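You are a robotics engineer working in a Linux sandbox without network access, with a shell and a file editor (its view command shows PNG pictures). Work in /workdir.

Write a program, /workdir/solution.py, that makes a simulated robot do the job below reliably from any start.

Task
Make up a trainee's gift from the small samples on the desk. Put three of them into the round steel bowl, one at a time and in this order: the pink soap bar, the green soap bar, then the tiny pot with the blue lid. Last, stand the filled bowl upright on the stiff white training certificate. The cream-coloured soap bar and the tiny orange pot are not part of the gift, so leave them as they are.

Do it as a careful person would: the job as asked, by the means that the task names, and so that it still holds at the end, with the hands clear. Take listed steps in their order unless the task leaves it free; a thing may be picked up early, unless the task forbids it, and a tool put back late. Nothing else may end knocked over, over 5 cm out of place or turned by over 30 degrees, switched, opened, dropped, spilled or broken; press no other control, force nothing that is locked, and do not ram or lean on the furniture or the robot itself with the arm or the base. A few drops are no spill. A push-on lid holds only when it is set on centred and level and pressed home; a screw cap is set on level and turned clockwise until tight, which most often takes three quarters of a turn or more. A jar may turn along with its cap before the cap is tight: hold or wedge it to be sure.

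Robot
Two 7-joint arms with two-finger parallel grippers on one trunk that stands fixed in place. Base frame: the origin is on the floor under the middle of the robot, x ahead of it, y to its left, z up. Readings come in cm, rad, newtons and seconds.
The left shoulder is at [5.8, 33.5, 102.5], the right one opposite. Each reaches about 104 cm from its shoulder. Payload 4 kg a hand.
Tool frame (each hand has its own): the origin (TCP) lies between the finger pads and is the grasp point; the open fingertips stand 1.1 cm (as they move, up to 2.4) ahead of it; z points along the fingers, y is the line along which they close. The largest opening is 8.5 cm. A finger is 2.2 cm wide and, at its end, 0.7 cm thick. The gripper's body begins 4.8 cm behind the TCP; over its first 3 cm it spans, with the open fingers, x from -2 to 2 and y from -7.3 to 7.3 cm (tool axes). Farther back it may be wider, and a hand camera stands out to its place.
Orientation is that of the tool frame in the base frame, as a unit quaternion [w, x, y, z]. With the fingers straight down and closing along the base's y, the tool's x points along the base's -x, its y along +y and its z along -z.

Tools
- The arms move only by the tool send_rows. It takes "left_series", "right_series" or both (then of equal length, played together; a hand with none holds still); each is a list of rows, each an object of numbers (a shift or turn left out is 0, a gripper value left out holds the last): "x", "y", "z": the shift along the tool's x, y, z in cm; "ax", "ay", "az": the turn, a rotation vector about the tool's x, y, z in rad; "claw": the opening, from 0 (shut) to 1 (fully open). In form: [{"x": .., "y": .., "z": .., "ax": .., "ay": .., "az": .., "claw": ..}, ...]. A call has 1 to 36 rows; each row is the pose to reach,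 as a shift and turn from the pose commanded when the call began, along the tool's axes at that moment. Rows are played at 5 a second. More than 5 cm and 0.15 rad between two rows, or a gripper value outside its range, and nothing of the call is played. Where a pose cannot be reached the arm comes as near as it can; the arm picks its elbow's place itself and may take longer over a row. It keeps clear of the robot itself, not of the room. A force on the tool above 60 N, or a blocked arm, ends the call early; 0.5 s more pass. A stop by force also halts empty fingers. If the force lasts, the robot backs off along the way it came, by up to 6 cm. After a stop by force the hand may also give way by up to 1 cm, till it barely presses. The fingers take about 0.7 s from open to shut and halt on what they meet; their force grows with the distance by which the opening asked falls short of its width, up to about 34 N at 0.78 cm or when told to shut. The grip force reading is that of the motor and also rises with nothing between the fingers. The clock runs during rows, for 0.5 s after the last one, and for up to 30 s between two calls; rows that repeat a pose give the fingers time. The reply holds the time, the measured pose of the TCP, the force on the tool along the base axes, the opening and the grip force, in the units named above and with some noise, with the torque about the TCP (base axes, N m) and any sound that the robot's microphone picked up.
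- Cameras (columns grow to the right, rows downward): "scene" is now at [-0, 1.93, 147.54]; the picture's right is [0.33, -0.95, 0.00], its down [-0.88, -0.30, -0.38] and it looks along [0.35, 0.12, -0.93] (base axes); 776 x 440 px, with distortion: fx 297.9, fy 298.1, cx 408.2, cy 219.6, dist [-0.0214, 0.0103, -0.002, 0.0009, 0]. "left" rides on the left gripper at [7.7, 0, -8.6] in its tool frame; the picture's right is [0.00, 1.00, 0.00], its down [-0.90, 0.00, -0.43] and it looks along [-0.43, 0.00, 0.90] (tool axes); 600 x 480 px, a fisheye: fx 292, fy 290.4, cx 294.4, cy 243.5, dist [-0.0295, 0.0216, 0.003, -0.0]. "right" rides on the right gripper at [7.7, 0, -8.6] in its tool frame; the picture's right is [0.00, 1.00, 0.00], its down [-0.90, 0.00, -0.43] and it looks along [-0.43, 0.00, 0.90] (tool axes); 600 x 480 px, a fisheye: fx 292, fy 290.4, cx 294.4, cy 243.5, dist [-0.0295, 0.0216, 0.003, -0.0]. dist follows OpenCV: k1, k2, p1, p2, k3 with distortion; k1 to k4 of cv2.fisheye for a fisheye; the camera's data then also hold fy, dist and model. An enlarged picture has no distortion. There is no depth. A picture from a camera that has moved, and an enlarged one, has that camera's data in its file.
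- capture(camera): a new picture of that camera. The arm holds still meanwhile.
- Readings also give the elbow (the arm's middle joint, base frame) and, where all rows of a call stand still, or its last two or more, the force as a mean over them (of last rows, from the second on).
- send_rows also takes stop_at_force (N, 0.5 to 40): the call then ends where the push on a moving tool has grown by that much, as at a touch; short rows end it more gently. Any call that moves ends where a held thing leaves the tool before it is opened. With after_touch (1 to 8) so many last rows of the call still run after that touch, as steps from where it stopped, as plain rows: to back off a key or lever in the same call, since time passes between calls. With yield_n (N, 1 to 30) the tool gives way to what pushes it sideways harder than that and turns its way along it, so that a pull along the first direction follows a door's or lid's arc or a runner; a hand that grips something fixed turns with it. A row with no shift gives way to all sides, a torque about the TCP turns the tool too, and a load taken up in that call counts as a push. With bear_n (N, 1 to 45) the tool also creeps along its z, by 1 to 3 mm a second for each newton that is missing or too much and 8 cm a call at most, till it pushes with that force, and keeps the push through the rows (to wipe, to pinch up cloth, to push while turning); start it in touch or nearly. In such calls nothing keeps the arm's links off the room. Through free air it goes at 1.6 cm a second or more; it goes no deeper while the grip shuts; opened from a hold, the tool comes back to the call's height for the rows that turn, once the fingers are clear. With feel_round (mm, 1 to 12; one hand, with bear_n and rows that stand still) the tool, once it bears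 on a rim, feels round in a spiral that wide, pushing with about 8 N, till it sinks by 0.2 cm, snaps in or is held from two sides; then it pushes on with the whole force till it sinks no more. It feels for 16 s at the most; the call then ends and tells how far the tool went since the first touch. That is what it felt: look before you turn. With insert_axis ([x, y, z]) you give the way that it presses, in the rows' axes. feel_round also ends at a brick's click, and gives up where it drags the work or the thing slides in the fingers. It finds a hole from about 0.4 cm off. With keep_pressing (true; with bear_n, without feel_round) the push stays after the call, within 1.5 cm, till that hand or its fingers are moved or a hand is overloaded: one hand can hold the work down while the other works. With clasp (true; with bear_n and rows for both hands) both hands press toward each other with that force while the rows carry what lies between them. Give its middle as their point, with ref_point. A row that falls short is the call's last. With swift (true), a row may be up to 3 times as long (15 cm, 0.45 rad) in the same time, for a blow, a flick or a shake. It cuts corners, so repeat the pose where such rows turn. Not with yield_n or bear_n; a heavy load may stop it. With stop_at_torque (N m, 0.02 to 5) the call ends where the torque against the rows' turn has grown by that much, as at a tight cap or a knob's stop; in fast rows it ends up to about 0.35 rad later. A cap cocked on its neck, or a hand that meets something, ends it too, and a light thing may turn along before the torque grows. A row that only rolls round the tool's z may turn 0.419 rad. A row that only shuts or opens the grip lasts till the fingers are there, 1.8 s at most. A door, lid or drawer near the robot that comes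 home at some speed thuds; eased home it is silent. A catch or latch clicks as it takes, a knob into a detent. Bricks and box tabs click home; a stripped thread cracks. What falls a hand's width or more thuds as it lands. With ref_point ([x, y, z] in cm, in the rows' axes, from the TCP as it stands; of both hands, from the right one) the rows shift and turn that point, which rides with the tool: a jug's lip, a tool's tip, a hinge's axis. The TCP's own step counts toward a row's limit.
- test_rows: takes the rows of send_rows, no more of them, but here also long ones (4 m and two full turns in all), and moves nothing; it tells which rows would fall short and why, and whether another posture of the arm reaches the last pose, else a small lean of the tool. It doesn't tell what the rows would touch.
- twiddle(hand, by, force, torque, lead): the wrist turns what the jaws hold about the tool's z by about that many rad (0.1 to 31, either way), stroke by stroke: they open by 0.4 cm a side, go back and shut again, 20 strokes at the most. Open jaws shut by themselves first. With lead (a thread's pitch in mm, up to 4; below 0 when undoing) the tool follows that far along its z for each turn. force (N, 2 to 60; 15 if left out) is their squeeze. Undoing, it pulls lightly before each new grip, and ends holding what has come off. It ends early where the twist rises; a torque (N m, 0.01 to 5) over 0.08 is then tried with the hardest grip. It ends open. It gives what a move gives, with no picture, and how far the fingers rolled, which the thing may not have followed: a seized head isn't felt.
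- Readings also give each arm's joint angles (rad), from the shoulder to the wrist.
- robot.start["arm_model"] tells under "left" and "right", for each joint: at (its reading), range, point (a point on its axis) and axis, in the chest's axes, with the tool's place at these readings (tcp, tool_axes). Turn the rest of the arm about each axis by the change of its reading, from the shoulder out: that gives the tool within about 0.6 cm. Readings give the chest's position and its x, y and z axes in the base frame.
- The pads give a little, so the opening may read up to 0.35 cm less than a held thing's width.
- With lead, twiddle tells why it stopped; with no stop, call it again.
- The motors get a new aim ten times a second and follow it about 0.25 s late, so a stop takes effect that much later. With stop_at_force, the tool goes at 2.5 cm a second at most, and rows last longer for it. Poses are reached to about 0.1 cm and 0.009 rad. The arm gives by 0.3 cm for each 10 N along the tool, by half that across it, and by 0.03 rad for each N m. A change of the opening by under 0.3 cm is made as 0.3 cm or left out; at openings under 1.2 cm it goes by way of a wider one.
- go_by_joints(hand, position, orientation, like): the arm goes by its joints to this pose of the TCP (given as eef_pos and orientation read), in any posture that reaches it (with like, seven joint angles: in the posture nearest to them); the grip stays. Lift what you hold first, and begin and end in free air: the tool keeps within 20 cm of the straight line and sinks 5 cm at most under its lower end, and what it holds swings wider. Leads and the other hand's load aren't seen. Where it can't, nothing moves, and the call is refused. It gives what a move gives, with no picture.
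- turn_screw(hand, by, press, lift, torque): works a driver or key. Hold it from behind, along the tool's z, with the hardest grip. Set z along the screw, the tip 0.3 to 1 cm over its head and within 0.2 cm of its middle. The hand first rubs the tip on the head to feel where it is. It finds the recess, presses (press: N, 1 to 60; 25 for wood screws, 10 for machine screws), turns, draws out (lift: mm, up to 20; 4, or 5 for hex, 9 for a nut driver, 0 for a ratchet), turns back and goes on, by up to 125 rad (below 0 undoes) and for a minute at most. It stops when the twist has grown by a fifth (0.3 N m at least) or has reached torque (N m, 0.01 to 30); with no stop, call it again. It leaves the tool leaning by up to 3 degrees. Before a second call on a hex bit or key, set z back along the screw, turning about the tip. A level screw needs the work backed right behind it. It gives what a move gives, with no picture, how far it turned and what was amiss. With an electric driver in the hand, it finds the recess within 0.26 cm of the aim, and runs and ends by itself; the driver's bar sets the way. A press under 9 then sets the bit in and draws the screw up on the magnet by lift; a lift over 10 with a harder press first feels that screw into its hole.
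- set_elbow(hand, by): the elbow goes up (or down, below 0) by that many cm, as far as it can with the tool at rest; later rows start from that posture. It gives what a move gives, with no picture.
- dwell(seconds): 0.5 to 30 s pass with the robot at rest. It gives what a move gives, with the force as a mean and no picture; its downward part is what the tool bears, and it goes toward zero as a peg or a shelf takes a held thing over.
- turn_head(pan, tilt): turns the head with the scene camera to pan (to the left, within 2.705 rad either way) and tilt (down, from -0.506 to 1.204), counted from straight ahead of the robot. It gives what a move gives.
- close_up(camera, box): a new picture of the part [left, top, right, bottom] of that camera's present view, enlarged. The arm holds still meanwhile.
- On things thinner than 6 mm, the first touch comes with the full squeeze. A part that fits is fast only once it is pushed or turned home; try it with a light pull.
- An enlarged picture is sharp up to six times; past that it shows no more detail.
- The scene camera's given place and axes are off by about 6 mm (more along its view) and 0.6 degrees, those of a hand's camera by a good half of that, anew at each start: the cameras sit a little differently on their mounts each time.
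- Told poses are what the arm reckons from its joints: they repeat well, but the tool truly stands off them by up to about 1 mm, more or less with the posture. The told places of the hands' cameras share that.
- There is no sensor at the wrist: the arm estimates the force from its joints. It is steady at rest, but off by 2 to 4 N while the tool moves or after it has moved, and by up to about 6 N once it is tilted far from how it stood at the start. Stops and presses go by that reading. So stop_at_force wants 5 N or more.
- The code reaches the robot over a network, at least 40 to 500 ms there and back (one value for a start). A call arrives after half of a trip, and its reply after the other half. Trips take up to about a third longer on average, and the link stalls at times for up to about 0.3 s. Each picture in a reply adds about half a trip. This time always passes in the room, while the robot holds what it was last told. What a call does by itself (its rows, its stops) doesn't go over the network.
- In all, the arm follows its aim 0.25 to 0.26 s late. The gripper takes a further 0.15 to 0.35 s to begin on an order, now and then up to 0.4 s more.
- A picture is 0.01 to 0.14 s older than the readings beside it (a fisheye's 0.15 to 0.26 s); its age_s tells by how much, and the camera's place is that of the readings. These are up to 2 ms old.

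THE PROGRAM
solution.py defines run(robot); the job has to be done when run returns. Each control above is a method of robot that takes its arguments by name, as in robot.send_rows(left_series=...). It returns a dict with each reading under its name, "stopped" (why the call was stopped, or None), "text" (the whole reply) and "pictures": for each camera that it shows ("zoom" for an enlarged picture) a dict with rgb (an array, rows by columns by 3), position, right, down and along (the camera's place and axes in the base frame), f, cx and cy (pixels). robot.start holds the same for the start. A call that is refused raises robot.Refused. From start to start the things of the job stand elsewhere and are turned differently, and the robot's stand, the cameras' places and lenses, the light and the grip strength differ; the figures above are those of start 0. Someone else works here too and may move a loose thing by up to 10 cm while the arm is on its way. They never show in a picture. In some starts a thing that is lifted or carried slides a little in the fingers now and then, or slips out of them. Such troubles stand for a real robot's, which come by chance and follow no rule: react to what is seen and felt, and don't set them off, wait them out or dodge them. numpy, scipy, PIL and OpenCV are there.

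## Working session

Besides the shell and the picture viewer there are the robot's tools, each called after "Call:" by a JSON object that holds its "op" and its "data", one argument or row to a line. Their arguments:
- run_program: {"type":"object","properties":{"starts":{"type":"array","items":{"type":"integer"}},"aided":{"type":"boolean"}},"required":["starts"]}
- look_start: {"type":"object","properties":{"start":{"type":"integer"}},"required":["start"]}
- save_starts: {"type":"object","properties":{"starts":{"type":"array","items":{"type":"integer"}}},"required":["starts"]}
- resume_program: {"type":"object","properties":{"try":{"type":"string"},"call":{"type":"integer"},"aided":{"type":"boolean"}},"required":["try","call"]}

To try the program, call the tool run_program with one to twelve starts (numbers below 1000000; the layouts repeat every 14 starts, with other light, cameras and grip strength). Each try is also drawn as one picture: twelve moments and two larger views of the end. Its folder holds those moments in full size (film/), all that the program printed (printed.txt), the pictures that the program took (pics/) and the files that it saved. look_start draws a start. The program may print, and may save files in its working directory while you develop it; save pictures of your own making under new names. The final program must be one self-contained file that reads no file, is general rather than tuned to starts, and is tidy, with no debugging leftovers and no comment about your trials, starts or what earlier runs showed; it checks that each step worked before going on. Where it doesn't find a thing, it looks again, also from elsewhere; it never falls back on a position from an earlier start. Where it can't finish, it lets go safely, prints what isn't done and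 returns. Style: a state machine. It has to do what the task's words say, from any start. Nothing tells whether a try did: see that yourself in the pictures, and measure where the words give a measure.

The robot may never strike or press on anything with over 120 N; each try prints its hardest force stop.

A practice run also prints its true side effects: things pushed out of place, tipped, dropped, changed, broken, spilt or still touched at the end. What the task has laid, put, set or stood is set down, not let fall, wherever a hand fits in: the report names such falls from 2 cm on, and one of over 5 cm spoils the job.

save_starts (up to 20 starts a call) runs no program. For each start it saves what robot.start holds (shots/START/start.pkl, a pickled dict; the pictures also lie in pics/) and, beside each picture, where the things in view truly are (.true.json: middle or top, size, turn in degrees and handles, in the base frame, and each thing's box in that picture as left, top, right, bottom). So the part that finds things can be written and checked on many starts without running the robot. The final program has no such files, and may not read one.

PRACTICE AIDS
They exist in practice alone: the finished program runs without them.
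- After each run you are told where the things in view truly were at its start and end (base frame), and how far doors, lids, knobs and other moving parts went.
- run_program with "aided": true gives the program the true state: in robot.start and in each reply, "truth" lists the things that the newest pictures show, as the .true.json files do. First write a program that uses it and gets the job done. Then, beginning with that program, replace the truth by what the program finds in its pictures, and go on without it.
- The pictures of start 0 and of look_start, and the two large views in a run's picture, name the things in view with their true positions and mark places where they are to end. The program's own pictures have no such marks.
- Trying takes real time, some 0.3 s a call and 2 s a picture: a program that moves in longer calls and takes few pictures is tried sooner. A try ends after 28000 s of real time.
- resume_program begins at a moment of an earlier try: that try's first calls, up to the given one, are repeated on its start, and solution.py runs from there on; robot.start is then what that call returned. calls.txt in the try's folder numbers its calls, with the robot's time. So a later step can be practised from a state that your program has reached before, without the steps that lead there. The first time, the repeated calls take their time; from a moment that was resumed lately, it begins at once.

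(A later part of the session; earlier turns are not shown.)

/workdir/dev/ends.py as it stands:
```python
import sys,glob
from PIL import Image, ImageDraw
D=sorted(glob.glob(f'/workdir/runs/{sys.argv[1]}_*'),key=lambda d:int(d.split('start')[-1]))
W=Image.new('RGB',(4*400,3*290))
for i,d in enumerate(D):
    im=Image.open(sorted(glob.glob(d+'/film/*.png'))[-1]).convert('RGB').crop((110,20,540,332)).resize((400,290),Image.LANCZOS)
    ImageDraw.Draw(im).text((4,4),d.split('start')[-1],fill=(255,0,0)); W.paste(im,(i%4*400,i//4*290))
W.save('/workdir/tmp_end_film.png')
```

View /workdir/tmp_end_film.png

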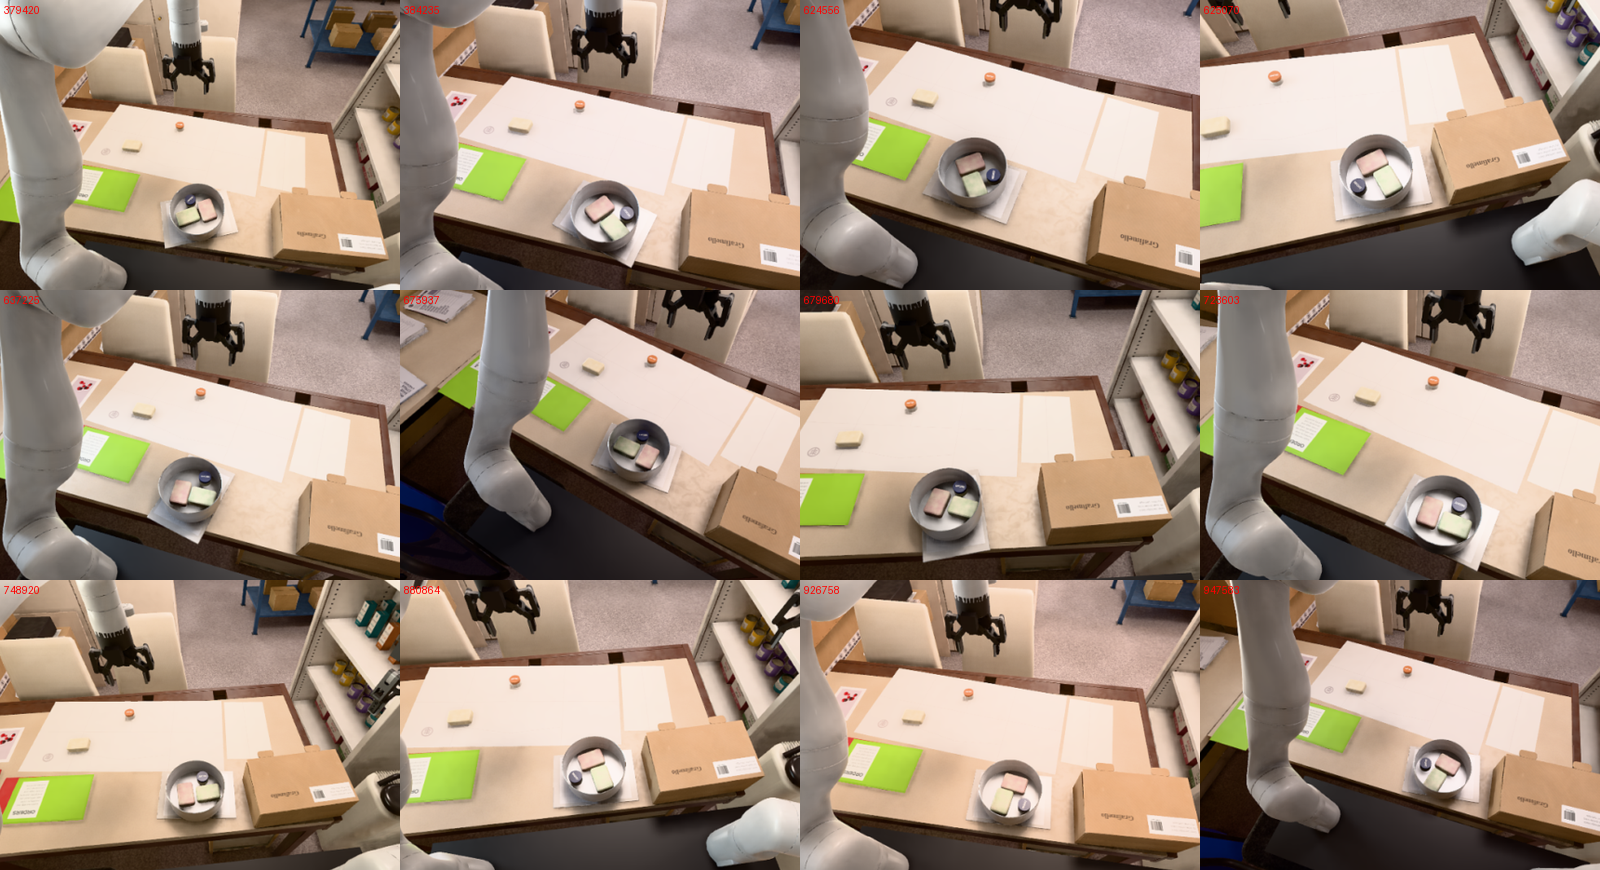

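Call:
{"op": "run_program", "data": {
  "starts": [646515,787916,773315,937564,380827,296352,619739,488364,340091,293192,756318,573479]
}}

```text
start 646515: the program ran to its end; ended at 192 s after 104 calls; force stops 0; side effects: none; picture: runs/042_start646515/film.png
truly, at the start (base frame, cm): unstamped soap bar middle [62.2, -0.7, 76.2], turned -149.0 degrees; steel wash bowl middle [60.0, 25.0, 78.8], turned 90.0 degrees; unstamped soap bar middle [73.0, 4.0, 76.2], turned 90.0 degrees; sample pot middle [73.0, 14.0, 76.4], turned 90.0 degrees; certificate holder middle [34.3, 17.0, 75.2], turned -77.0 degrees; toner box lid middle [34.2, -29.8, 87.2], turned to 4.6 degrees (shut 0.0, open 130.0); green folder middle [41.2, 49.5, 75.5], its own corners [[48.9, 36.2, 75.3], [49.8, 62.2, 75.5], [33.5, 62.8, 75.5], [32.6, 36.8, 75.4]], 100% lying open; unstamped soap bar middle [62.0, 44.0, 76.2], turned 90.0 degrees; red board folder middle [41.6, 54.5, 75.2], turned 87.0 degrees; toner box middle [33.8, -29.8, 80.6], turned 92.0 degrees; new toner cartridge middle [33.8, -29.8, 79.4], turned 92.0 degrees; large white wrapping sheet middle [67.2, 25.5, 75.0], its own corners [[81.6, -13.1, 75.0], [88.7, 60.6, 75.0], [52.8, 64.1, 75.1], [45.7, -9.6, 75.0]], 100% lying open
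truly, at the end (base frame, cm): unstamped soap bar middle [32.9, 19.3, 77.6], turned -146.0 degrees; steel wash bowl middle [34.8, 16.7, 79.3], turned 93.0 degrees; unstamped soap bar middle [36.9, 13.5, 77.6], turned 124.0 degrees; sample pot middle [39.7, 18.9, 77.8], turned 129.0 degrees; certificate holder middle [34.2, 16.8, 75.2], turned -77.0 degrees; toner box lid middle [34.2, -29.8, 87.2], turned to 4.6 degrees (shut 0.0, open 130.0); large white wrapping sheet middle [67.2, 25.5, 75.0], its own corners [[81.6, -13.0, 75.0], [88.7, 60.6, 75.0], [52.8, 64.0, 75.1], [45.8, -9.6, 75.0]], 100% lying open; toner box middle [33.8, -29.8, 80.6], turned 92.0 degrees; new toner cartridge middle [33.8, -29.8, 79.4], turned 92.0 degrees; sample pot middle [76.0, 26.0, 76.4], turned 90.0 degrees; unstamped soap bar middle [62.0, 44.0, 76.2], turned 90.0 degrees
truly, parts that move: toner box lid turns from 0 (shut) to 130 (open) degrees: 4.6 at the start, 4.6 to 4.6 on the way, 4.6 at the end
carry_sample: the pink soap bar has slipped out of the fingers
The gift is made up and stands on the certificate.

start 787916: the program ran to its end; ended at 182 s after 96 calls; force stops 0; side effects: none; picture: runs/042_start787916/film.png
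truly, at the start (base frame, cm): unstamped soap bar middle [61.6, -5.6, 76.2], turned 19.0 degrees; steel wash bowl middle [55.0, 25.0, 78.8], turned 90.0 degrees; unstamped soap bar middle [68.0, 4.0, 76.2], turned 90.0 degrees; sample pot middle [68.0, 14.0, 76.4], turned 90.0 degrees; certificate holder middle [30.3, 17.2, 75.2], turned 77.0 degrees; unstamped soap bar middle [57.0, 44.0, 76.2], turned 90.0 degrees; green folder middle [36.2, 49.5, 75.5], its own corners [[43.9, 36.2, 75.3], [44.8, 62.2, 75.5], [28.5, 62.8, 75.5], [27.6, 36.8, 75.4]], 100% lying open; red board folder middle [36.6, 54.5, 75.2], turned 87.0 degrees; large white wrapping sheet middle [62.2, 25.5, 75.0], its own corners [[76.6, -13.1, 75.0], [83.7, 60.6, 75.0], [47.8, 64.1, 75.1], [40.7, -9.6, 75.0]], 100% lying open; toner box lid middle [29.2, -29.8, 87.2], turned to 4.6 degrees (shut 0.0, open 130.0); sample pot middle [71.0, 26.0, 76.4], turned 90.0 degrees; toner box middle [28.8, -29.8, 80.6], turned 92.0 degrees
truly, at the end (base frame, cm): unstamped soap bar middle [29.0, 21.9, 77.6], turned 11.0 degrees; steel wash bowl middle [30.0, 18.1, 79.3], turned 84.0 degrees; unstamped soap bar middle [29.1, 14.6, 77.6], turned 102.0 degrees; sample pot middle [35.2, 16.7, 77.8], turned 99.0 degrees; certificate holder middle [30.3, 17.2, 75.2], turned 77.0 degrees; toner box lid middle [29.2, -29.8, 87.2], turned to 4.6 degrees (shut 0.0, open 130.0); large white wrapping sheet middle [62.2, 25.5, 75.0], its own corners [[76.6, -13.1, 75.0], [83.7, 60.6, 75.0], [47.8, 64.1, 75.1], [40.7, -9.6, 75.0]], 100% lying open; sample pot middle [71.0, 26.0, 76.4], turned 90.0 degrees; toner box middle [28.8, -29.8, 80.6], turned 92.0 degrees; new toner cartridge middle [28.8, -29.8,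 79.4], turned 92.0 degrees; unstamped soap bar middle [57.0, 44.0, 76.2], turned 90.0 degrees
truly, parts that move: toner box lid turns from 0 (shut) to 130 (open) degrees: 4.6 at the start, 4.6 to 4.6 on the way, 4.6 at the end
The gift is made up and stands on the certificate.

start 773315: the program ran to its end; ended at 187 s after 97 calls; force stops 0; side effects: none; picture: runs/042_start773315/film.png
truly, at the start (base frame, cm): unstamped soap bar middle [63.1, 7.1, 76.2], turned -81.0 degrees; steel wash bowl middle [60.0, 30.0, 78.8], turned 90.0 degrees; unstamped soap bar middle [73.0, 9.0, 76.2], turned 90.0 degrees; sample pot middle [73.0, 19.0, 76.4], turned 90.0 degrees; certificate holder middle [34.7, 11.9, 75.3], turned -129.0 degrees; toner box lid middle [34.2, -24.7, 87.2], turned to 4.6 degrees (shut 0.0, open 130.0); toner box middle [33.8, -24.8, 80.6], turned 92.0 degrees; new toner cartridge middle [33.8, -24.8, 79.4], turned 92.0 degrees; green folder middle [41.2, 54.5, 75.5], its own corners [[48.9, 41.2, 75.3], [49.8, 67.2, 75.5], [33.4, 67.8, 75.5], [32.5, 41.8, 75.4]], 100% lying open; unstamped soap bar middle [62.0, 49.0, 76.2], turned 90.0 degrees; large white wrapping sheet middle [67.2, 30.5, 75.0], its own corners [[81.6, -8.0, 75.0], [88.6, 65.6, 75.0], [52.8, 69.1, 75.1], [45.7, -4.6, 75.0]], 100% lying open; red board folder middle [41.6, 59.5, 75.2], turned 87.0 degrees; wrapping paper offcut middle [65.0, -16.2, 75.0], its own corners [[79.1, -26.1, 75.0], [80.7, -9.1, 75.0], [50.9, -6.3, 75.0], [49.3, -23.2, 75.0]], 100% lying open
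truly, at the end (base frame, cm): unstamped soap bar middle [31.3, 11.3, 77.6], turned -84.0 degrees; steel wash bowl middle [34.6, 11.8, 79.3], turned 89.0 degrees; unstamped soap bar middle [38.1, 12.7, 77.6], turned -175.0 degrees; sample pot middle [37.8, 7.1, 77.8], turned 40.0 degrees; certificate holder middle [34.7, 11.8, 75.3], turned -129.0 degrees; toner box lid middle [34.2, -24.7, 87.2], turned to 4.6 degrees (shut 0.0, open 130.0); large white wrapping sheet middle [67.2, 30.5, 75.0], its own corners [[81.6, -8.0, 75.0], [88.6, 65.6, 75.0], [52.8, 69.1, 75.1], [45.7, -4.6, 75.0]], 100% lying open; toner box middle [33.8, -24.8, 80.6], turned 92.0 degrees; sample pot middle [76.0, 31.0, 76.4], turned 90.0 degrees; new toner cartridge middle [33.8, -24.8, 79.4], turned 92.0 degrees
truly, parts that move: toner box lid turns from 0 (shut) to 130 (open) degrees: 4.6 at the start, 4.6 to 4.6 on the way, 4.6 at the end
The gift is made up and stands on the certificate.

start 937564: the program ran to its end; ended at 239 s after 115 calls; force stops 0; side effects: none; picture: runs/042_start937564/film.png
truly, at the start (base frame, cm): unstamped soap bar middle [54.6, -6.2, 76.2], turned -91.0 degrees; steel wash bowl middle [51.3, 16.0, 78.8], turned 92.0 degrees; unstamped soap bar middle [68.0, 4.0, 76.2], turned 90.0 degrees; sample pot middle [68.0, 14.0, 76.4], turned 90.0 degrees; certificate holder middle [30.2, 0.4, 75.2], turned 88.0 degrees; toner box lid middle [29.2, -29.8, 87.2], turned to 4.6 degrees (shut 0.0, open 130.0); wrapping paper offcut middle [60.0, -21.2, 75.0], its own corners [[74.1, -31.1, 75.0], [75.8, -14.1, 75.0], [45.9, -11.3, 75.0], [44.3, -28.2, 75.0]], 100% lying open; toner box middle [28.8, -29.8, 80.6], turned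 92.0 degrees; large white wrapping sheet middle [62.2, 25.5, 75.0], its own corners [[76.6, -13.0, 75.0], [83.6, 60.6, 75.0], [47.8, 64.1, 75.1], [40.7, -9.6, 75.0]], 100% lying open; new toner cartridge middle [28.8, -29.8, 79.4], turned 92.0 degrees
truly, at the end (base frame, cm): unstamped soap bar middle [33.9, 0.9, 77.6], turned -78.0 degrees; steel wash bowl middle [30.7, 0.2, 79.3], turned 95.0 degrees; unstamped soap bar middle [27.5, -1.8, 77.6], turned -167.0 degrees; sample pot middle [28.5, 6.1, 77.8], turned -152.0 degrees; certificate holder middle [30.1, 0.2, 75.2], turned 88.0 degrees; toner box lid middle [29.2, -29.8, 87.2], turned to 4.6 degrees (shut 0.0, open 130.0); large white wrapping sheet middle [62.2, 25.5, 75.0], its own corners [[76.6, -13.0, 75.0], [83.6, 60.6, 75.0], [47.8, 64.1, 75.1], [40.7, -9.6, 75.0]], 100% lying open; sample pot middle [71.0, 26.0, 76.4], turned 90.0 degrees; toner box middle [28.8, -29.8, 80.6], turned 92.0 degrees; new toner cartridge middle [28.8, -29.8, 79.4], turned 92.0 degrees; unstamped soap bar middle [57.0, 44.0, 76.2], turned 90.0 degrees
truly, parts that move: toner box lid turns from 0 (shut) to 130 (open) degrees: 4.6 at the start, 4.6 to 4.6 on the way, 4.6 at the end
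set_down: the green soap bar does not come to rest at the planned height
The gift is made up and stands on the certificate.

start 380827: the program ran to its end; ended at 185 s after 95 calls; force stops 0; side effects: none; picture: runs/042_start380827/film.png
truly, at the start (base frame, cm): unstamped soap bar middle [62.0, -0.9, 76.2], turned 9.0 degrees; steel wash bowl middle [56.3, 23.4, 78.8], turned -173.0 degrees; unstamped soap bar middle [73.0, 4.0, 76.2], turned 90.0 degrees; sample pot middle [73.0, 14.0, 76.4], turned 90.0 degrees; certificate holder middle [31.4, 6.8, 75.2], turned -94.0 degrees; toner box lid middle [34.2, -29.8, 87.2], turned to 4.6 degrees (shut 0.0, open 130.0); green folder middle [41.2, 49.5, 75.5], its own corners [[48.9, 36.2, 75.3], [49.8, 62.2, 75.5], [33.5, 62.8, 75.5], [32.6, 36.8, 75.4]], 100% lying open; unstamped soap bar middle [62.0, 44.0, 76.2], turned 90.0 degrees; large white wrapping sheet middle [67.2, 25.5, 75.0], its own corners [[81.6, -13.1, 75.0], [88.7, 60.6, 75.0], [52.8, 64.1, 75.1], [45.7, -9.6, 75.0]], 100% lying open; red board folder middle [41.6, 54.5, 75.2], turned 87.0 degrees; sample pot middle [76.0, 26.0, 76.4], turned 90.0 degrees; toner box middle [33.8, -29.8, 80.6], turned 92.0 degrees; new toner cartridge middle [33.8, -29.8, 79.4], turned 92.0 degrees
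truly, at the end (base frame, cm): unstamped soap bar middle [30.5, 10.3, 77.6], turned 3.0 degrees; steel wash bowl middle [30.6, 6.8, 79.3], turned -178.0 degrees; unstamped soap bar middle [31.1, 3.1, 77.6], turned 92.0 degrees; sample pot middle [36.1, 5.1, 77.8], turned 98.0 degrees; certificate holder middle [31.4, 6.7, 75.2], turned -94.0 degrees; toner box lid middle [34.2, -29.8, 87.2], turned to 4.6 degrees (shut 0.0, open 130.0); large white wrapping sheet middle [67.2, 25.5, 75.0], its own corners [[81.6, -13.1, 75.0], [88.7, 60.6, 75.0], [52.8, 64.1, 75.1], [45.7, -9.6, 75.0]], 100% lying open; toner box middle [33.8, -29.8, 80.6], turned 92.0 degrees; new toner cartridge middle [33.8, -29.8, 79.4], turned 92.0 degrees; sample pot middle [76.0, 26.0, 76.4], turned 90.0 degrees; unstamped soap bar middle [62.0, 44.0, 76.2], turned 90.0 degrees
truly, parts that move: toner box lid turns from 0 (shut) to 130 (open) degrees: 4.6 at the start, 4.6 to 4.6 on the way, 4.6 at the end
The gift is made up and stands on the certificate.

start 296352: the program ran to its end; ended at 199 s after 97 calls; force stops 0; side effects: none; picture: runs/042_start296352/film.png
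truly, at the start (base frame, cm): unstamped soap bar middle [60.0, -6.0, 76.2], turned 90.0 degrees; steel wash bowl middle [55.0, 25.0, 78.8], turned 90.0 degrees; unstamped soap bar middle [68.0, 4.0, 76.2], turned 90.0 degrees; sample pot middle [68.0, 14.0, 76.4], turned 90.0 degrees; certificate holder middle [30.8, 3.9, 75.2], turned 91.0 degrees; toner box lid middle [29.2, -29.8, 87.2], turned to 4.6 degrees (shut 0.0, open 130.0); wrapping paper offcut middle [60.0, -21.2, 75.0], its own corners [[74.1, -31.1, 75.0], [75.7, -14.2, 75.0], [45.9, -11.3, 75.0], [44.3, -28.2, 75.0]], 100% lying open; toner box middle [28.8, -29.8, 80.6], turned 92.0 degrees; new toner cartridge middle [28.8, -29.8, 79.4], turned 92.0 degrees; large white wrapping sheet middle [62.2, 25.5, 75.0], its own corners [[76.6, -13.1, 75.0], [83.7, 60.6, 75.0], [47.8, 64.1, 75.1], [40.7, -9.6, 75.0]], 100% lying open; unstamped soap bar middle [57.0, 44.0, 76.2], turned 90.0 degrees; green folder middle [36.2, 49.5, 75.5], its own corners [[43.9, 36.2, 75.3], [44.8, 62.2, 75.5], [28.5, 62.8, 75.5], [27.6, 36.8, 75.4]], 100% lying open
truly, at the end (base frame, cm): unstamped soap bar middle [34.3, 3.0, 77.6], turned 80.0 degrees; steel wash bowl middle [30.9, 3.7, 79.3], turned 91.0 degrees; unstamped soap bar middle [27.7, 5.7, 77.6], turned 171.0 degrees; sample pot middle [27.4, -0.4, 77.8], turned -15.0 degrees; certificate holder middle [30.8, 3.8, 75.2], turned 91.0 degrees; toner box lid middle [29.2, -29.8, 87.2], turned to 4.6 degrees (shut 0.0, open 130.0); large white wrapping sheet middle [62.2, 25.5, 75.0], its own corners [[76.6, -13.1, 75.0], [83.7, 60.6, 75.0], [47.8, 64.0, 75.1], [40.7, -9.6, 75.0]], 100% lying open; sample pot middle [71.0, 26.0, 76.4], turned 90.0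 degrees; toner box middle [28.8, -29.8, 80.6], turned 92.0 degrees; new toner cartridge middle [28.8, -29.8, 79.4], turned 92.0 degrees; unstamped soap bar middle [57.0, 44.0, 76.2], turned 90.0 degrees
truly, parts that move: toner box lid turns from 0 (shut) to 130 (open) degrees: 4.6 at the start, 4.6 to 4.6 on the way, 4.6 at the end
The gift is made up and stands on the certificate.

start 619739: the program ran to its end; ended at 183 s after 93 calls; force stops 0; side effects: none; picture: runs/042_start619739/film.png
truly, at the start (base frame, cm): unstamped soap bar middle [61.7, 1.9, 76.2], turned 19.0 degrees; steel wash bowl middle [60.0, 25.0, 78.8], turned 90.0 degrees; unstamped soap bar middle [73.0, 4.0, 76.2], turned 90.0 degrees; sample pot middle [73.0, 14.0, 76.4], turned 90.0 degrees; certificate holder middle [35.7, 16.2, 75.3], turned 166.0 degrees; unstamped soap bar middle [62.0, 44.0, 76.2], turned 90.0 degrees; green folder middle [41.2, 49.5, 75.5], its own corners [[48.9, 36.2, 75.3], [49.8, 62.2, 75.5], [33.5, 62.8, 75.5], [32.6, 36.8, 75.4]], 100% lying open; red board folder middle [41.6, 54.5, 75.2], turned 87.0 degrees; toner box lid middle [34.2, -29.8, 87.2], turned to 4.6 degrees (shut 0.0, open 130.0); large white wrapping sheet middle [67.2, 25.5, 75.0], its own corners [[81.6, -13.1, 75.0], [88.7, 60.6, 75.0], [52.8, 64.1, 75.1], [45.7, -9.6, 75.0]], 100% lying open; toner box middle [33.8, -29.8, 80.6], turned 92.0 degrees; sample pot middle [76.0, 26.0, 76.4], turned 90.0 degrees; wrapping paper offcut middle [65.0, -21.2, 75.0], its own corners [[79.1, -31.1, 75.0], [80.7, -14.2, 75.0], [50.9, -11.3, 75.0], [49.3, -28.2, 75.0]], 100% lying open
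truly, at the end (base frame, cm): unstamped soap bar middle [34.5, 19.3, 77.6], turned 18.0 degrees; steel wash bowl middle [35.5, 16.2, 79.3], turned 87.0 degrees; unstamped soap bar middle [36.5, 12.2, 77.6], turned 108.0 degrees; sample pot middle [41.3, 17.0, 77.8], turned 113.0 degrees; certificate holder middle [35.7, 16.1, 75.2], turned 166.0 degrees; toner box lid middle [34.2, -29.8, 87.2], turned to 4.6 degrees (shut 0.0, open 130.0); large white wrapping sheet middle [67.2, 25.5, 75.0], its own corners [[81.6, -13.1, 75.0], [88.7, 60.6, 75.0], [52.8, 64.0, 75.1], [45.7, -9.6, 75.0]], 100% lying open; toner box middle [33.8, -29.8, 80.6], turned 92.0 degrees; new toner cartridge middle [33.8, -29.8, 79.4], turned 92.0 degrees; sample pot middle [76.0, 26.0, 76.4], turned 90.0 degrees; unstamped soap bar middle [62.0, 44.0, 76.2], turned 90.0 degrees
truly, parts that move: toner box lid turns from 0 (shut) to 130 (open) degrees: 4.6 at the start, 4.6 to 4.6 on the way, 4.6 at the end
The gift is made up and stands on the certificate.

start 488364: the program ran to its end; ended at 176 s after 89 calls; force stops 0; side effects: none; picture: runs/042_start488364/film.png
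truly, at the start (base frame, cm): unstamped soap bar middle [56.6, 6.3, 76.2], turned 129.0 degrees; steel wash bowl middle [52.4, 28.1, 78.8], turned 86.0 degrees; unstamped soap bar middle [68.0, 9.0, 76.2], turned 90.0 degrees; sample pot middle [68.0, 19.0, 76.4], turned 90.0 degrees; certificate holder middle [32.8, 22.5, 75.2], turned -94.0 degrees; toner box lid middle [29.2, -24.8, 87.2], turned to 4.6 degrees (shut 0.0, open 130.0); green folder middle [36.2, 54.5, 75.5], its own corners [[43.9, 41.2, 75.3], [44.8, 67.2, 75.5], [28.4, 67.8, 75.5], [27.5, 41.8, 75.4]], 100% lying open; unstamped soap bar middle [57.0, 49.0, 76.2], turned 90.0 degrees; toner box middle [28.8, -24.8, 80.6], turned 92.0 degrees; red board folder middle [36.6, 59.5, 75.2], turned 87.0 degrees; large white wrapping sheet middle [62.2, 30.5, 75.0], its own corners [[76.6, -8.0, 75.0], [83.6, 65.6, 75.0], [47.8, 69.1, 75.1], [40.7, -4.6, 75.0]], 100% lying open; wrapping paper offcut middle [60.0, -16.2, 75.0], its own corners [[74.1, -26.1, 75.0], [75.7, -9.1, 75.0], [45.9, -6.3, 75.0], [44.3, -23.2, 75.0]], 100% lying open; sample pot middle [71.0, 31.0, 76.4], turned 90.0 degrees
truly, at the end (base frame, cm): unstamped soap bar middle [36.5, 25.1, 77.6], turned 130.0 degrees; steel wash bowl middle [33.7, 22.8, 79.3], turned 92.0 degrees; unstamped soap bar middle [30.4, 21.9, 77.6], turned -140.0 degrees; sample pot middle [34.8, 17.7, 77.8], turned 20.0 degrees; certificate holder middle [32.9, 22.4, 75.2], turned -94.0 degrees; toner box lid middle [29.2, -24.8, 87.2], turned to 4.6 degrees (shut 0.0, open 130.0); large white wrapping sheet middle [62.2, 30.5, 75.0], its own corners [[76.6, -8.0, 75.0], [83.6, 65.6, 75.0], [47.8, 69.1, 75.1], [40.7, -4.6, 75.0]], 100% lying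 open; sample pot middle [71.0, 31.0, 76.4], turned 90.0 degrees; toner box middle [28.8, -24.8, 80.6], turned 92.0 degrees; new toner cartridge middle [28.8, -24.8, 79.4], turned 92.0 degrees
truly, parts that move: toner box lid turns from 0 (shut) to 130 (open) degrees: 4.6 at the start, 4.6 to 4.6 on the way, 4.6 at the end
The gift is made up and stands on the certificate.

start 340091: the program ran to its end; ended at 202 s after 96 calls; force stops 0; side effects: none; picture: runs/042_start340091/film.png
truly, at the start (base frame, cm): unstamped soap bar middle [61.9, -1.7, 76.2], turned 178.0 degrees; steel wash bowl middle [60.0, 30.0, 78.8], turned 90.0 degrees; unstamped soap bar middle [73.0, 9.0, 76.2], turned 90.0 degrees; sample pot middle [73.0, 19.0, 76.4], turned 90.0 degrees; certificate holder middle [37.3, 16.4, 75.3], turned -81.0 degrees; toner box lid middle [34.2, -24.7, 87.2], turned to 4.6 degrees (shut 0.0, open 130.0); green folder middle [41.2, 54.5, 75.5], its own corners [[48.9, 41.2, 75.3], [49.8, 67.2, 75.5], [33.4, 67.8, 75.5], [32.5, 41.8, 75.4]], 100% lying open; unstamped soap bar middle [62.0, 49.0, 76.2], turned 90.0 degrees; red board folder middle [41.6, 59.5, 75.2], turned 87.0 degrees; toner box middle [33.8, -24.8, 80.6], turned 92.0 degrees; new toner cartridge middle [33.8, -24.8, 79.4], turned 92.0 degrees; large white wrapping sheet middle [67.2, 30.5, 75.0], its own corners [[81.6, -8.0, 75.0], [88.6, 65.6, 75.0], [52.8, 69.1, 75.1], [45.7, -4.6, 75.0]], 100% lying open
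truly, at the end (base frame, cm): unstamped soap bar middle [37.2, 19.7, 77.6], turned -173.0 degrees; steel wash bowl middle [37.5, 16.4, 79.3], turned 90.0 degrees; unstamped soap bar middle [37.2, 12.7, 77.6], turned 96.0 degrees; sample pot middle [42.6, 14.1, 77.8], turned 91.0 degrees; certificate holder middle [37.3, 16.2, 75.3], turned -81.0 degrees; toner box lid middle [34.2, -24.7, 87.2], turned to 4.6 degrees (shut 0.0, open 130.0); large white wrapping sheet middle [67.2, 30.5, 75.0], its own corners [[81.6, -8.0, 75.0], [88.6, 65.6, 75.0], [52.8, 69.1, 75.1], [45.7, -4.6, 75.0]], 100% lying open; toner box middle [33.8, -24.8, 80.6], turned 92.0 degrees; sample pot middle [76.0, 31.0, 76.4], turned 90.0 degrees; new toner cartridge middle [33.8, -24.8, 79.4], turned 92.0 degrees
truly, parts that move: toner box lid turns from 0 (shut) to 130 (open) degrees: 4.6 at the start, 4.6 to 4.6 on the way, 4.6 at the end
The gift is made up and stands on the certificate.

start 293192: the program ran to its end; ended at 185 s after 97 calls; force stops 0; side effects: none; picture: runs/042_start293192/film.png
truly, at the start (base frame, cm): unstamped soap bar middle [52.9, -7.4, 76.2], turned -179.0 degrees; steel wash bowl middle [50.8, 25.0, 78.8], turned -98.0 degrees; unstamped soap bar middle [73.0, 4.0, 76.2], turned 90.0 degrees; sample pot middle [73.0, 14.0, 76.4], turned 90.0 degrees; certificate holder middle [38.0, 0.8, 75.2], turned -95.0 degrees; toner box lid middle [34.2, -29.8, 87.2], turned to 4.6 degrees (shut 0.0, open 130.0); toner box middle [33.8, -29.8, 80.6], turned 92.0 degrees; new toner cartridge middle [33.8, -29.8, 79.4], turned 92.0 degrees; wrapping paper offcut middle [65.0, -21.2, 75.0], its own corners [[79.1, -31.1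, 75.0], [80.7, -14.2, 75.0], [50.9, -11.3, 75.0], [49.3, -28.2, 75.0]], 100% lying open
truly, at the end (base frame, cm): unstamped soap bar middle [37.3, 4.8, 77.6], turned -176.0 degrees; steel wash bowl middle [37.6, 1.1, 79.3], turned -103.0 degrees; unstamped soap bar middle [37.5, -2.4, 77.6], turned 95.0 degrees; sample pot middle [43.1, -0.3, 77.8], turned 100.0 degrees; certificate holder middle [38.0, 0.7, 75.2], turned -95.0 degrees; toner box lid middle [34.2, -29.8, 87.2], turned to 4.6 degrees (shut 0.0, open 130.0); large white wrapping sheet middle [67.2, 25.5, 75.0], its own corners [[81.6, -13.1, 75.0], [88.7, 60.6, 75.0], [52.8, 64.1, 75.1], [45.7, -9.6, 75.0]], 100% lying open; toner box middle [33.8, -29.8, 80.6], turned 92.0 degrees; new toner cartridge middle [33.8, -29.8, 79.4], turned 92.0 degrees; sample pot middle [76.0, 26.0, 76.4], turned 90.0 degrees; unstamped soap bar middle [62.0, 44.0, 76.2], turned 90.0 degrees
truly, parts that move: toner box lid turns from 0 (shut) to 130 (open) degrees: 4.6 at the start, 4.6 to 4.6 on the way, 4.6 at the end
The gift is made up and stands on the certificate.

start 756318: the program ran to its end; ended at 178 s after 96 calls; force stops 0; side effects: none; picture: runs/042_start756318/film.png
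truly, at the start (base frame, cm): unstamped soap bar middle [61.6, -5.6, 76.2], turned 19.0 degrees; steel wash bowl middle [55.0, 25.0, 78.8], turned 90.0 degrees; unstamped soap bar middle [68.0, 4.0, 76.2], turned 90.0 degrees; sample pot middle [68.0, 14.0, 76.4], turned 90.0 degrees; certificate holder middle [30.3, 17.2, 75.2], turned 77.0 degrees; toner box lid middle [29.2, -29.8, 87.2], turned to 4.6 degrees (shut 0.0, open 130.0); unstamped soap bar middle [57.0, 44.0, 76.2], turned 90.0 degrees; wrapping paper offcut middle [60.0, -21.2, 75.0], its own corners [[74.1, -31.1, 75.0], [75.8, -14.1, 75.0], [45.9, -11.3, 75.0], [44.3, -28.2, 75.0]], 100% lying open; large white wrapping sheet middle [62.2, 25.5, 75.0], its own corners [[76.6, -13.0, 75.0], [83.6, 60.6, 75.0], [47.8, 64.1, 75.1], [40.7, -9.6, 75.0]], 100% lying open; toner box middle [28.8, -29.8, 80.6], turned 92.0 degrees; green folder middle [36.2, 49.5, 75.5], its own corners [[43.9, 36.2, 75.3], [44.8, 62.2, 75.5], [28.4, 62.8, 75.5], [27.5, 36.8, 75.4]], 100% lying open; new toner cartridge middle [28.8, -29.8, 79.4], turned 92.0 degrees; sample pot middle [71.0, 26.0, 76.4], turned 90.0 degrees; red board folder middle [36.6, 54.5, 75.2], turned 87.0 degrees
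truly, at the end (base frame, cm): unstamped soap bar middle [29.0, 21.7, 77.6], turned 12.0 degrees; steel wash bowl middle [29.9, 18.1, 79.3], turned 84.0 degrees; unstamped soap bar middle [29.2, 14.5, 77.6], turned 102.0 degrees; sample pot middle [34.7, 16.4, 77.8], turned 98.0 degrees; certificate holder middle [30.2, 17.2, 75.2], turned 77.0 degrees; toner box lid middle [29.2, -29.8, 87.2], turned to 4.6 degrees (shut 0.0, open 130.0); large white wrapping sheet middle [62.2, 25.5, 75.0], its own corners [[76.6, -13.0, 75.0], [83.6, 60.6, 75.0], [47.8, 64.1, 75.1], [40.8, -9.6, 75.0]], 100% lying open; sample pot middle [71.0, 26.0, 76.4], turned 90.0 degrees; toner box middle [28.8, -29.8, 80.6], turned 92.0 degrees; new toner cartridge middle [28.8, -29.8, 79.4], turned 92.0 degrees; unstamped soap bar middle [57.0, 44.0, 76.2], turned 90.0 degrees
truly, parts that move: toner box lid turns from 0 (shut) to 130 (open) degrees: 4.6 at the start, 4.6 to 4.6 on the way, 4.6 at the end
The gift is made up and stands on the certificate.

start 573479: the program ran to its end; ended at 206 s after 100 calls; force stops 0; side effects: none; picture: runs/042_start573479/film.png
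truly, at the start (base frame, cm): unstamped soap bar middle [63.1, 7.1, 76.2], turned -81.0 degrees; steel wash bowl middle [60.0, 30.0, 78.8], turned 90.0 degrees; unstamped soap bar middle [73.0, 9.0, 76.2], turned 90.0 degrees; sample pot middle [73.0, 19.0, 76.4], turned 90.0 degrees; certificate holder middle [34.7, 11.9, 75.3], turned -129.0 degrees; green folder middle [41.2, 54.5, 75.5], its own corners [[48.9, 41.2, 75.3], [49.8, 67.2, 75.5], [33.4, 67.8, 75.5], [32.5, 41.8, 75.4]], 100% lying open; unstamped soap bar middle [62.0, 49.0, 76.2], turned 90.0 degrees; red board folder middle [41.6, 59.5, 75.2], turned 87.0 degrees; toner box lid middle [34.2, -24.7, 87.2], turned to 4.6 degrees (shut 0.0, open 130.0); large white wrapping sheet middle [67.2, 30.5, 75.0], its own corners [[81.6, -8.0, 75.0], [88.6, 65.6, 75.0], [52.8, 69.1, 75.1], [45.7, -4.6, 75.0]], 100% lying open; toner box middle [33.8, -24.8, 80.6], turned 92.0 degrees; sample pot middle [76.0, 31.0, 76.4], turned 90.0 degrees; new toner cartridge middle [33.8, -24.8, 79.4], turned 92.0 degrees
truly, at the end (base frame, cm): unstamped soap bar middle [38.4, 12.4, 77.6], turned -86.0 degrees; steel wash bowl middle [34.9, 12.0, 79.3], turned 88.0 degrees; unstamped soap bar middle [31.4, 11.6, 77.6], turned -176.0 degrees; sample pot middle [32.5, 17.1, 77.8], turned -150.0 degrees; certificate holder middle [34.7, 11.9, 75.3], turned -129.0 degrees; toner box lid middle [34.2, -24.7, 87.2], turned to 4.6 degrees (shut 0.0, open 130.0); large white wrapping sheet middle [67.2, 30.5, 75.0], its own corners [[81.6, -8.0, 75.0], [88.6, 65.6, 75.0], [52.8, 69.1, 75.1], [45.7, -4.6, 75.0]], 100% lying open; toner box middle [33.8, -24.8, 80.6], turned 92.0 degrees; sample pot middle [76.0,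 31.0, 76.4], turned 90.0 degrees; new toner cartridge middle [33.8, -24.8, 79.4], turned 92.0 degrees
truly, parts that move: toner box lid turns from 0 (shut) to 130 (open) degrees: 4.6 at the start, 4.6 to 4.6 on the way, 4.6 at the end
The gift is made up and stands on the certificate.
```

```bash
cd /workdir; python3 dev/ends.py 042; cmp solution.py runs/042_start573479/solution.py && cmp solution.py dev/solution_v30.py && echo same-as-tried; grep -n -E 'open\(|pickle|truth|GLARE|development' solution.py; grep -c . solution.py; for d in runs/04[12]_*; do n=$(grep -vc 'The gift is made up' $d/printed.txt); [ $n -gt 0 ] && echo "$d: $(grep -v 'The gift is made up' $d/printed.txt | tr '\n' '|')"; done; true
```

```text
same-as-tried
1001
runs/041_start637225: carry_sample: the pink soap bar has slipped out of the fingers|carry_sample: the green soap bar has slipped out of the fingers|carry_bowl: the steel bowl has slipped out of the fingers|grasp: the steel bowl is not between the fingers|carry_bowl: the steel bowl does not hang well in the fingers|carry_bowl: the steel bowl has slipped out of the fingers|
runs/042_start646515: carry_sample: the pink soap bar has slipped out of the fingers|
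runs/042_start937564: set_down: the green soap bar does not come to rest at the planned height|
```

View /workdir/tmp_end_film.png

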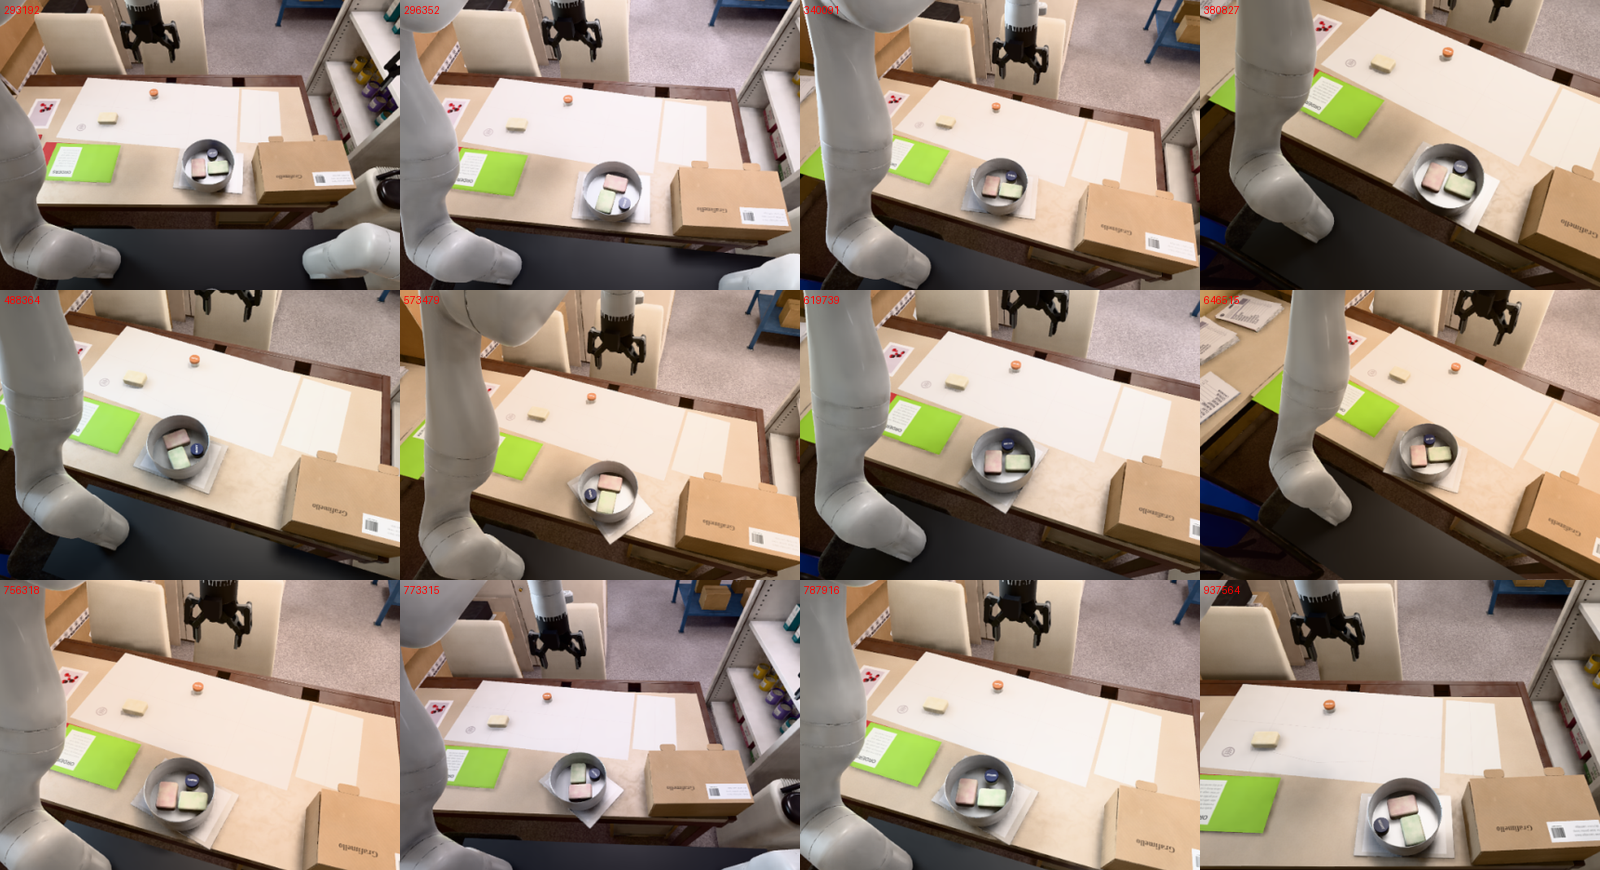

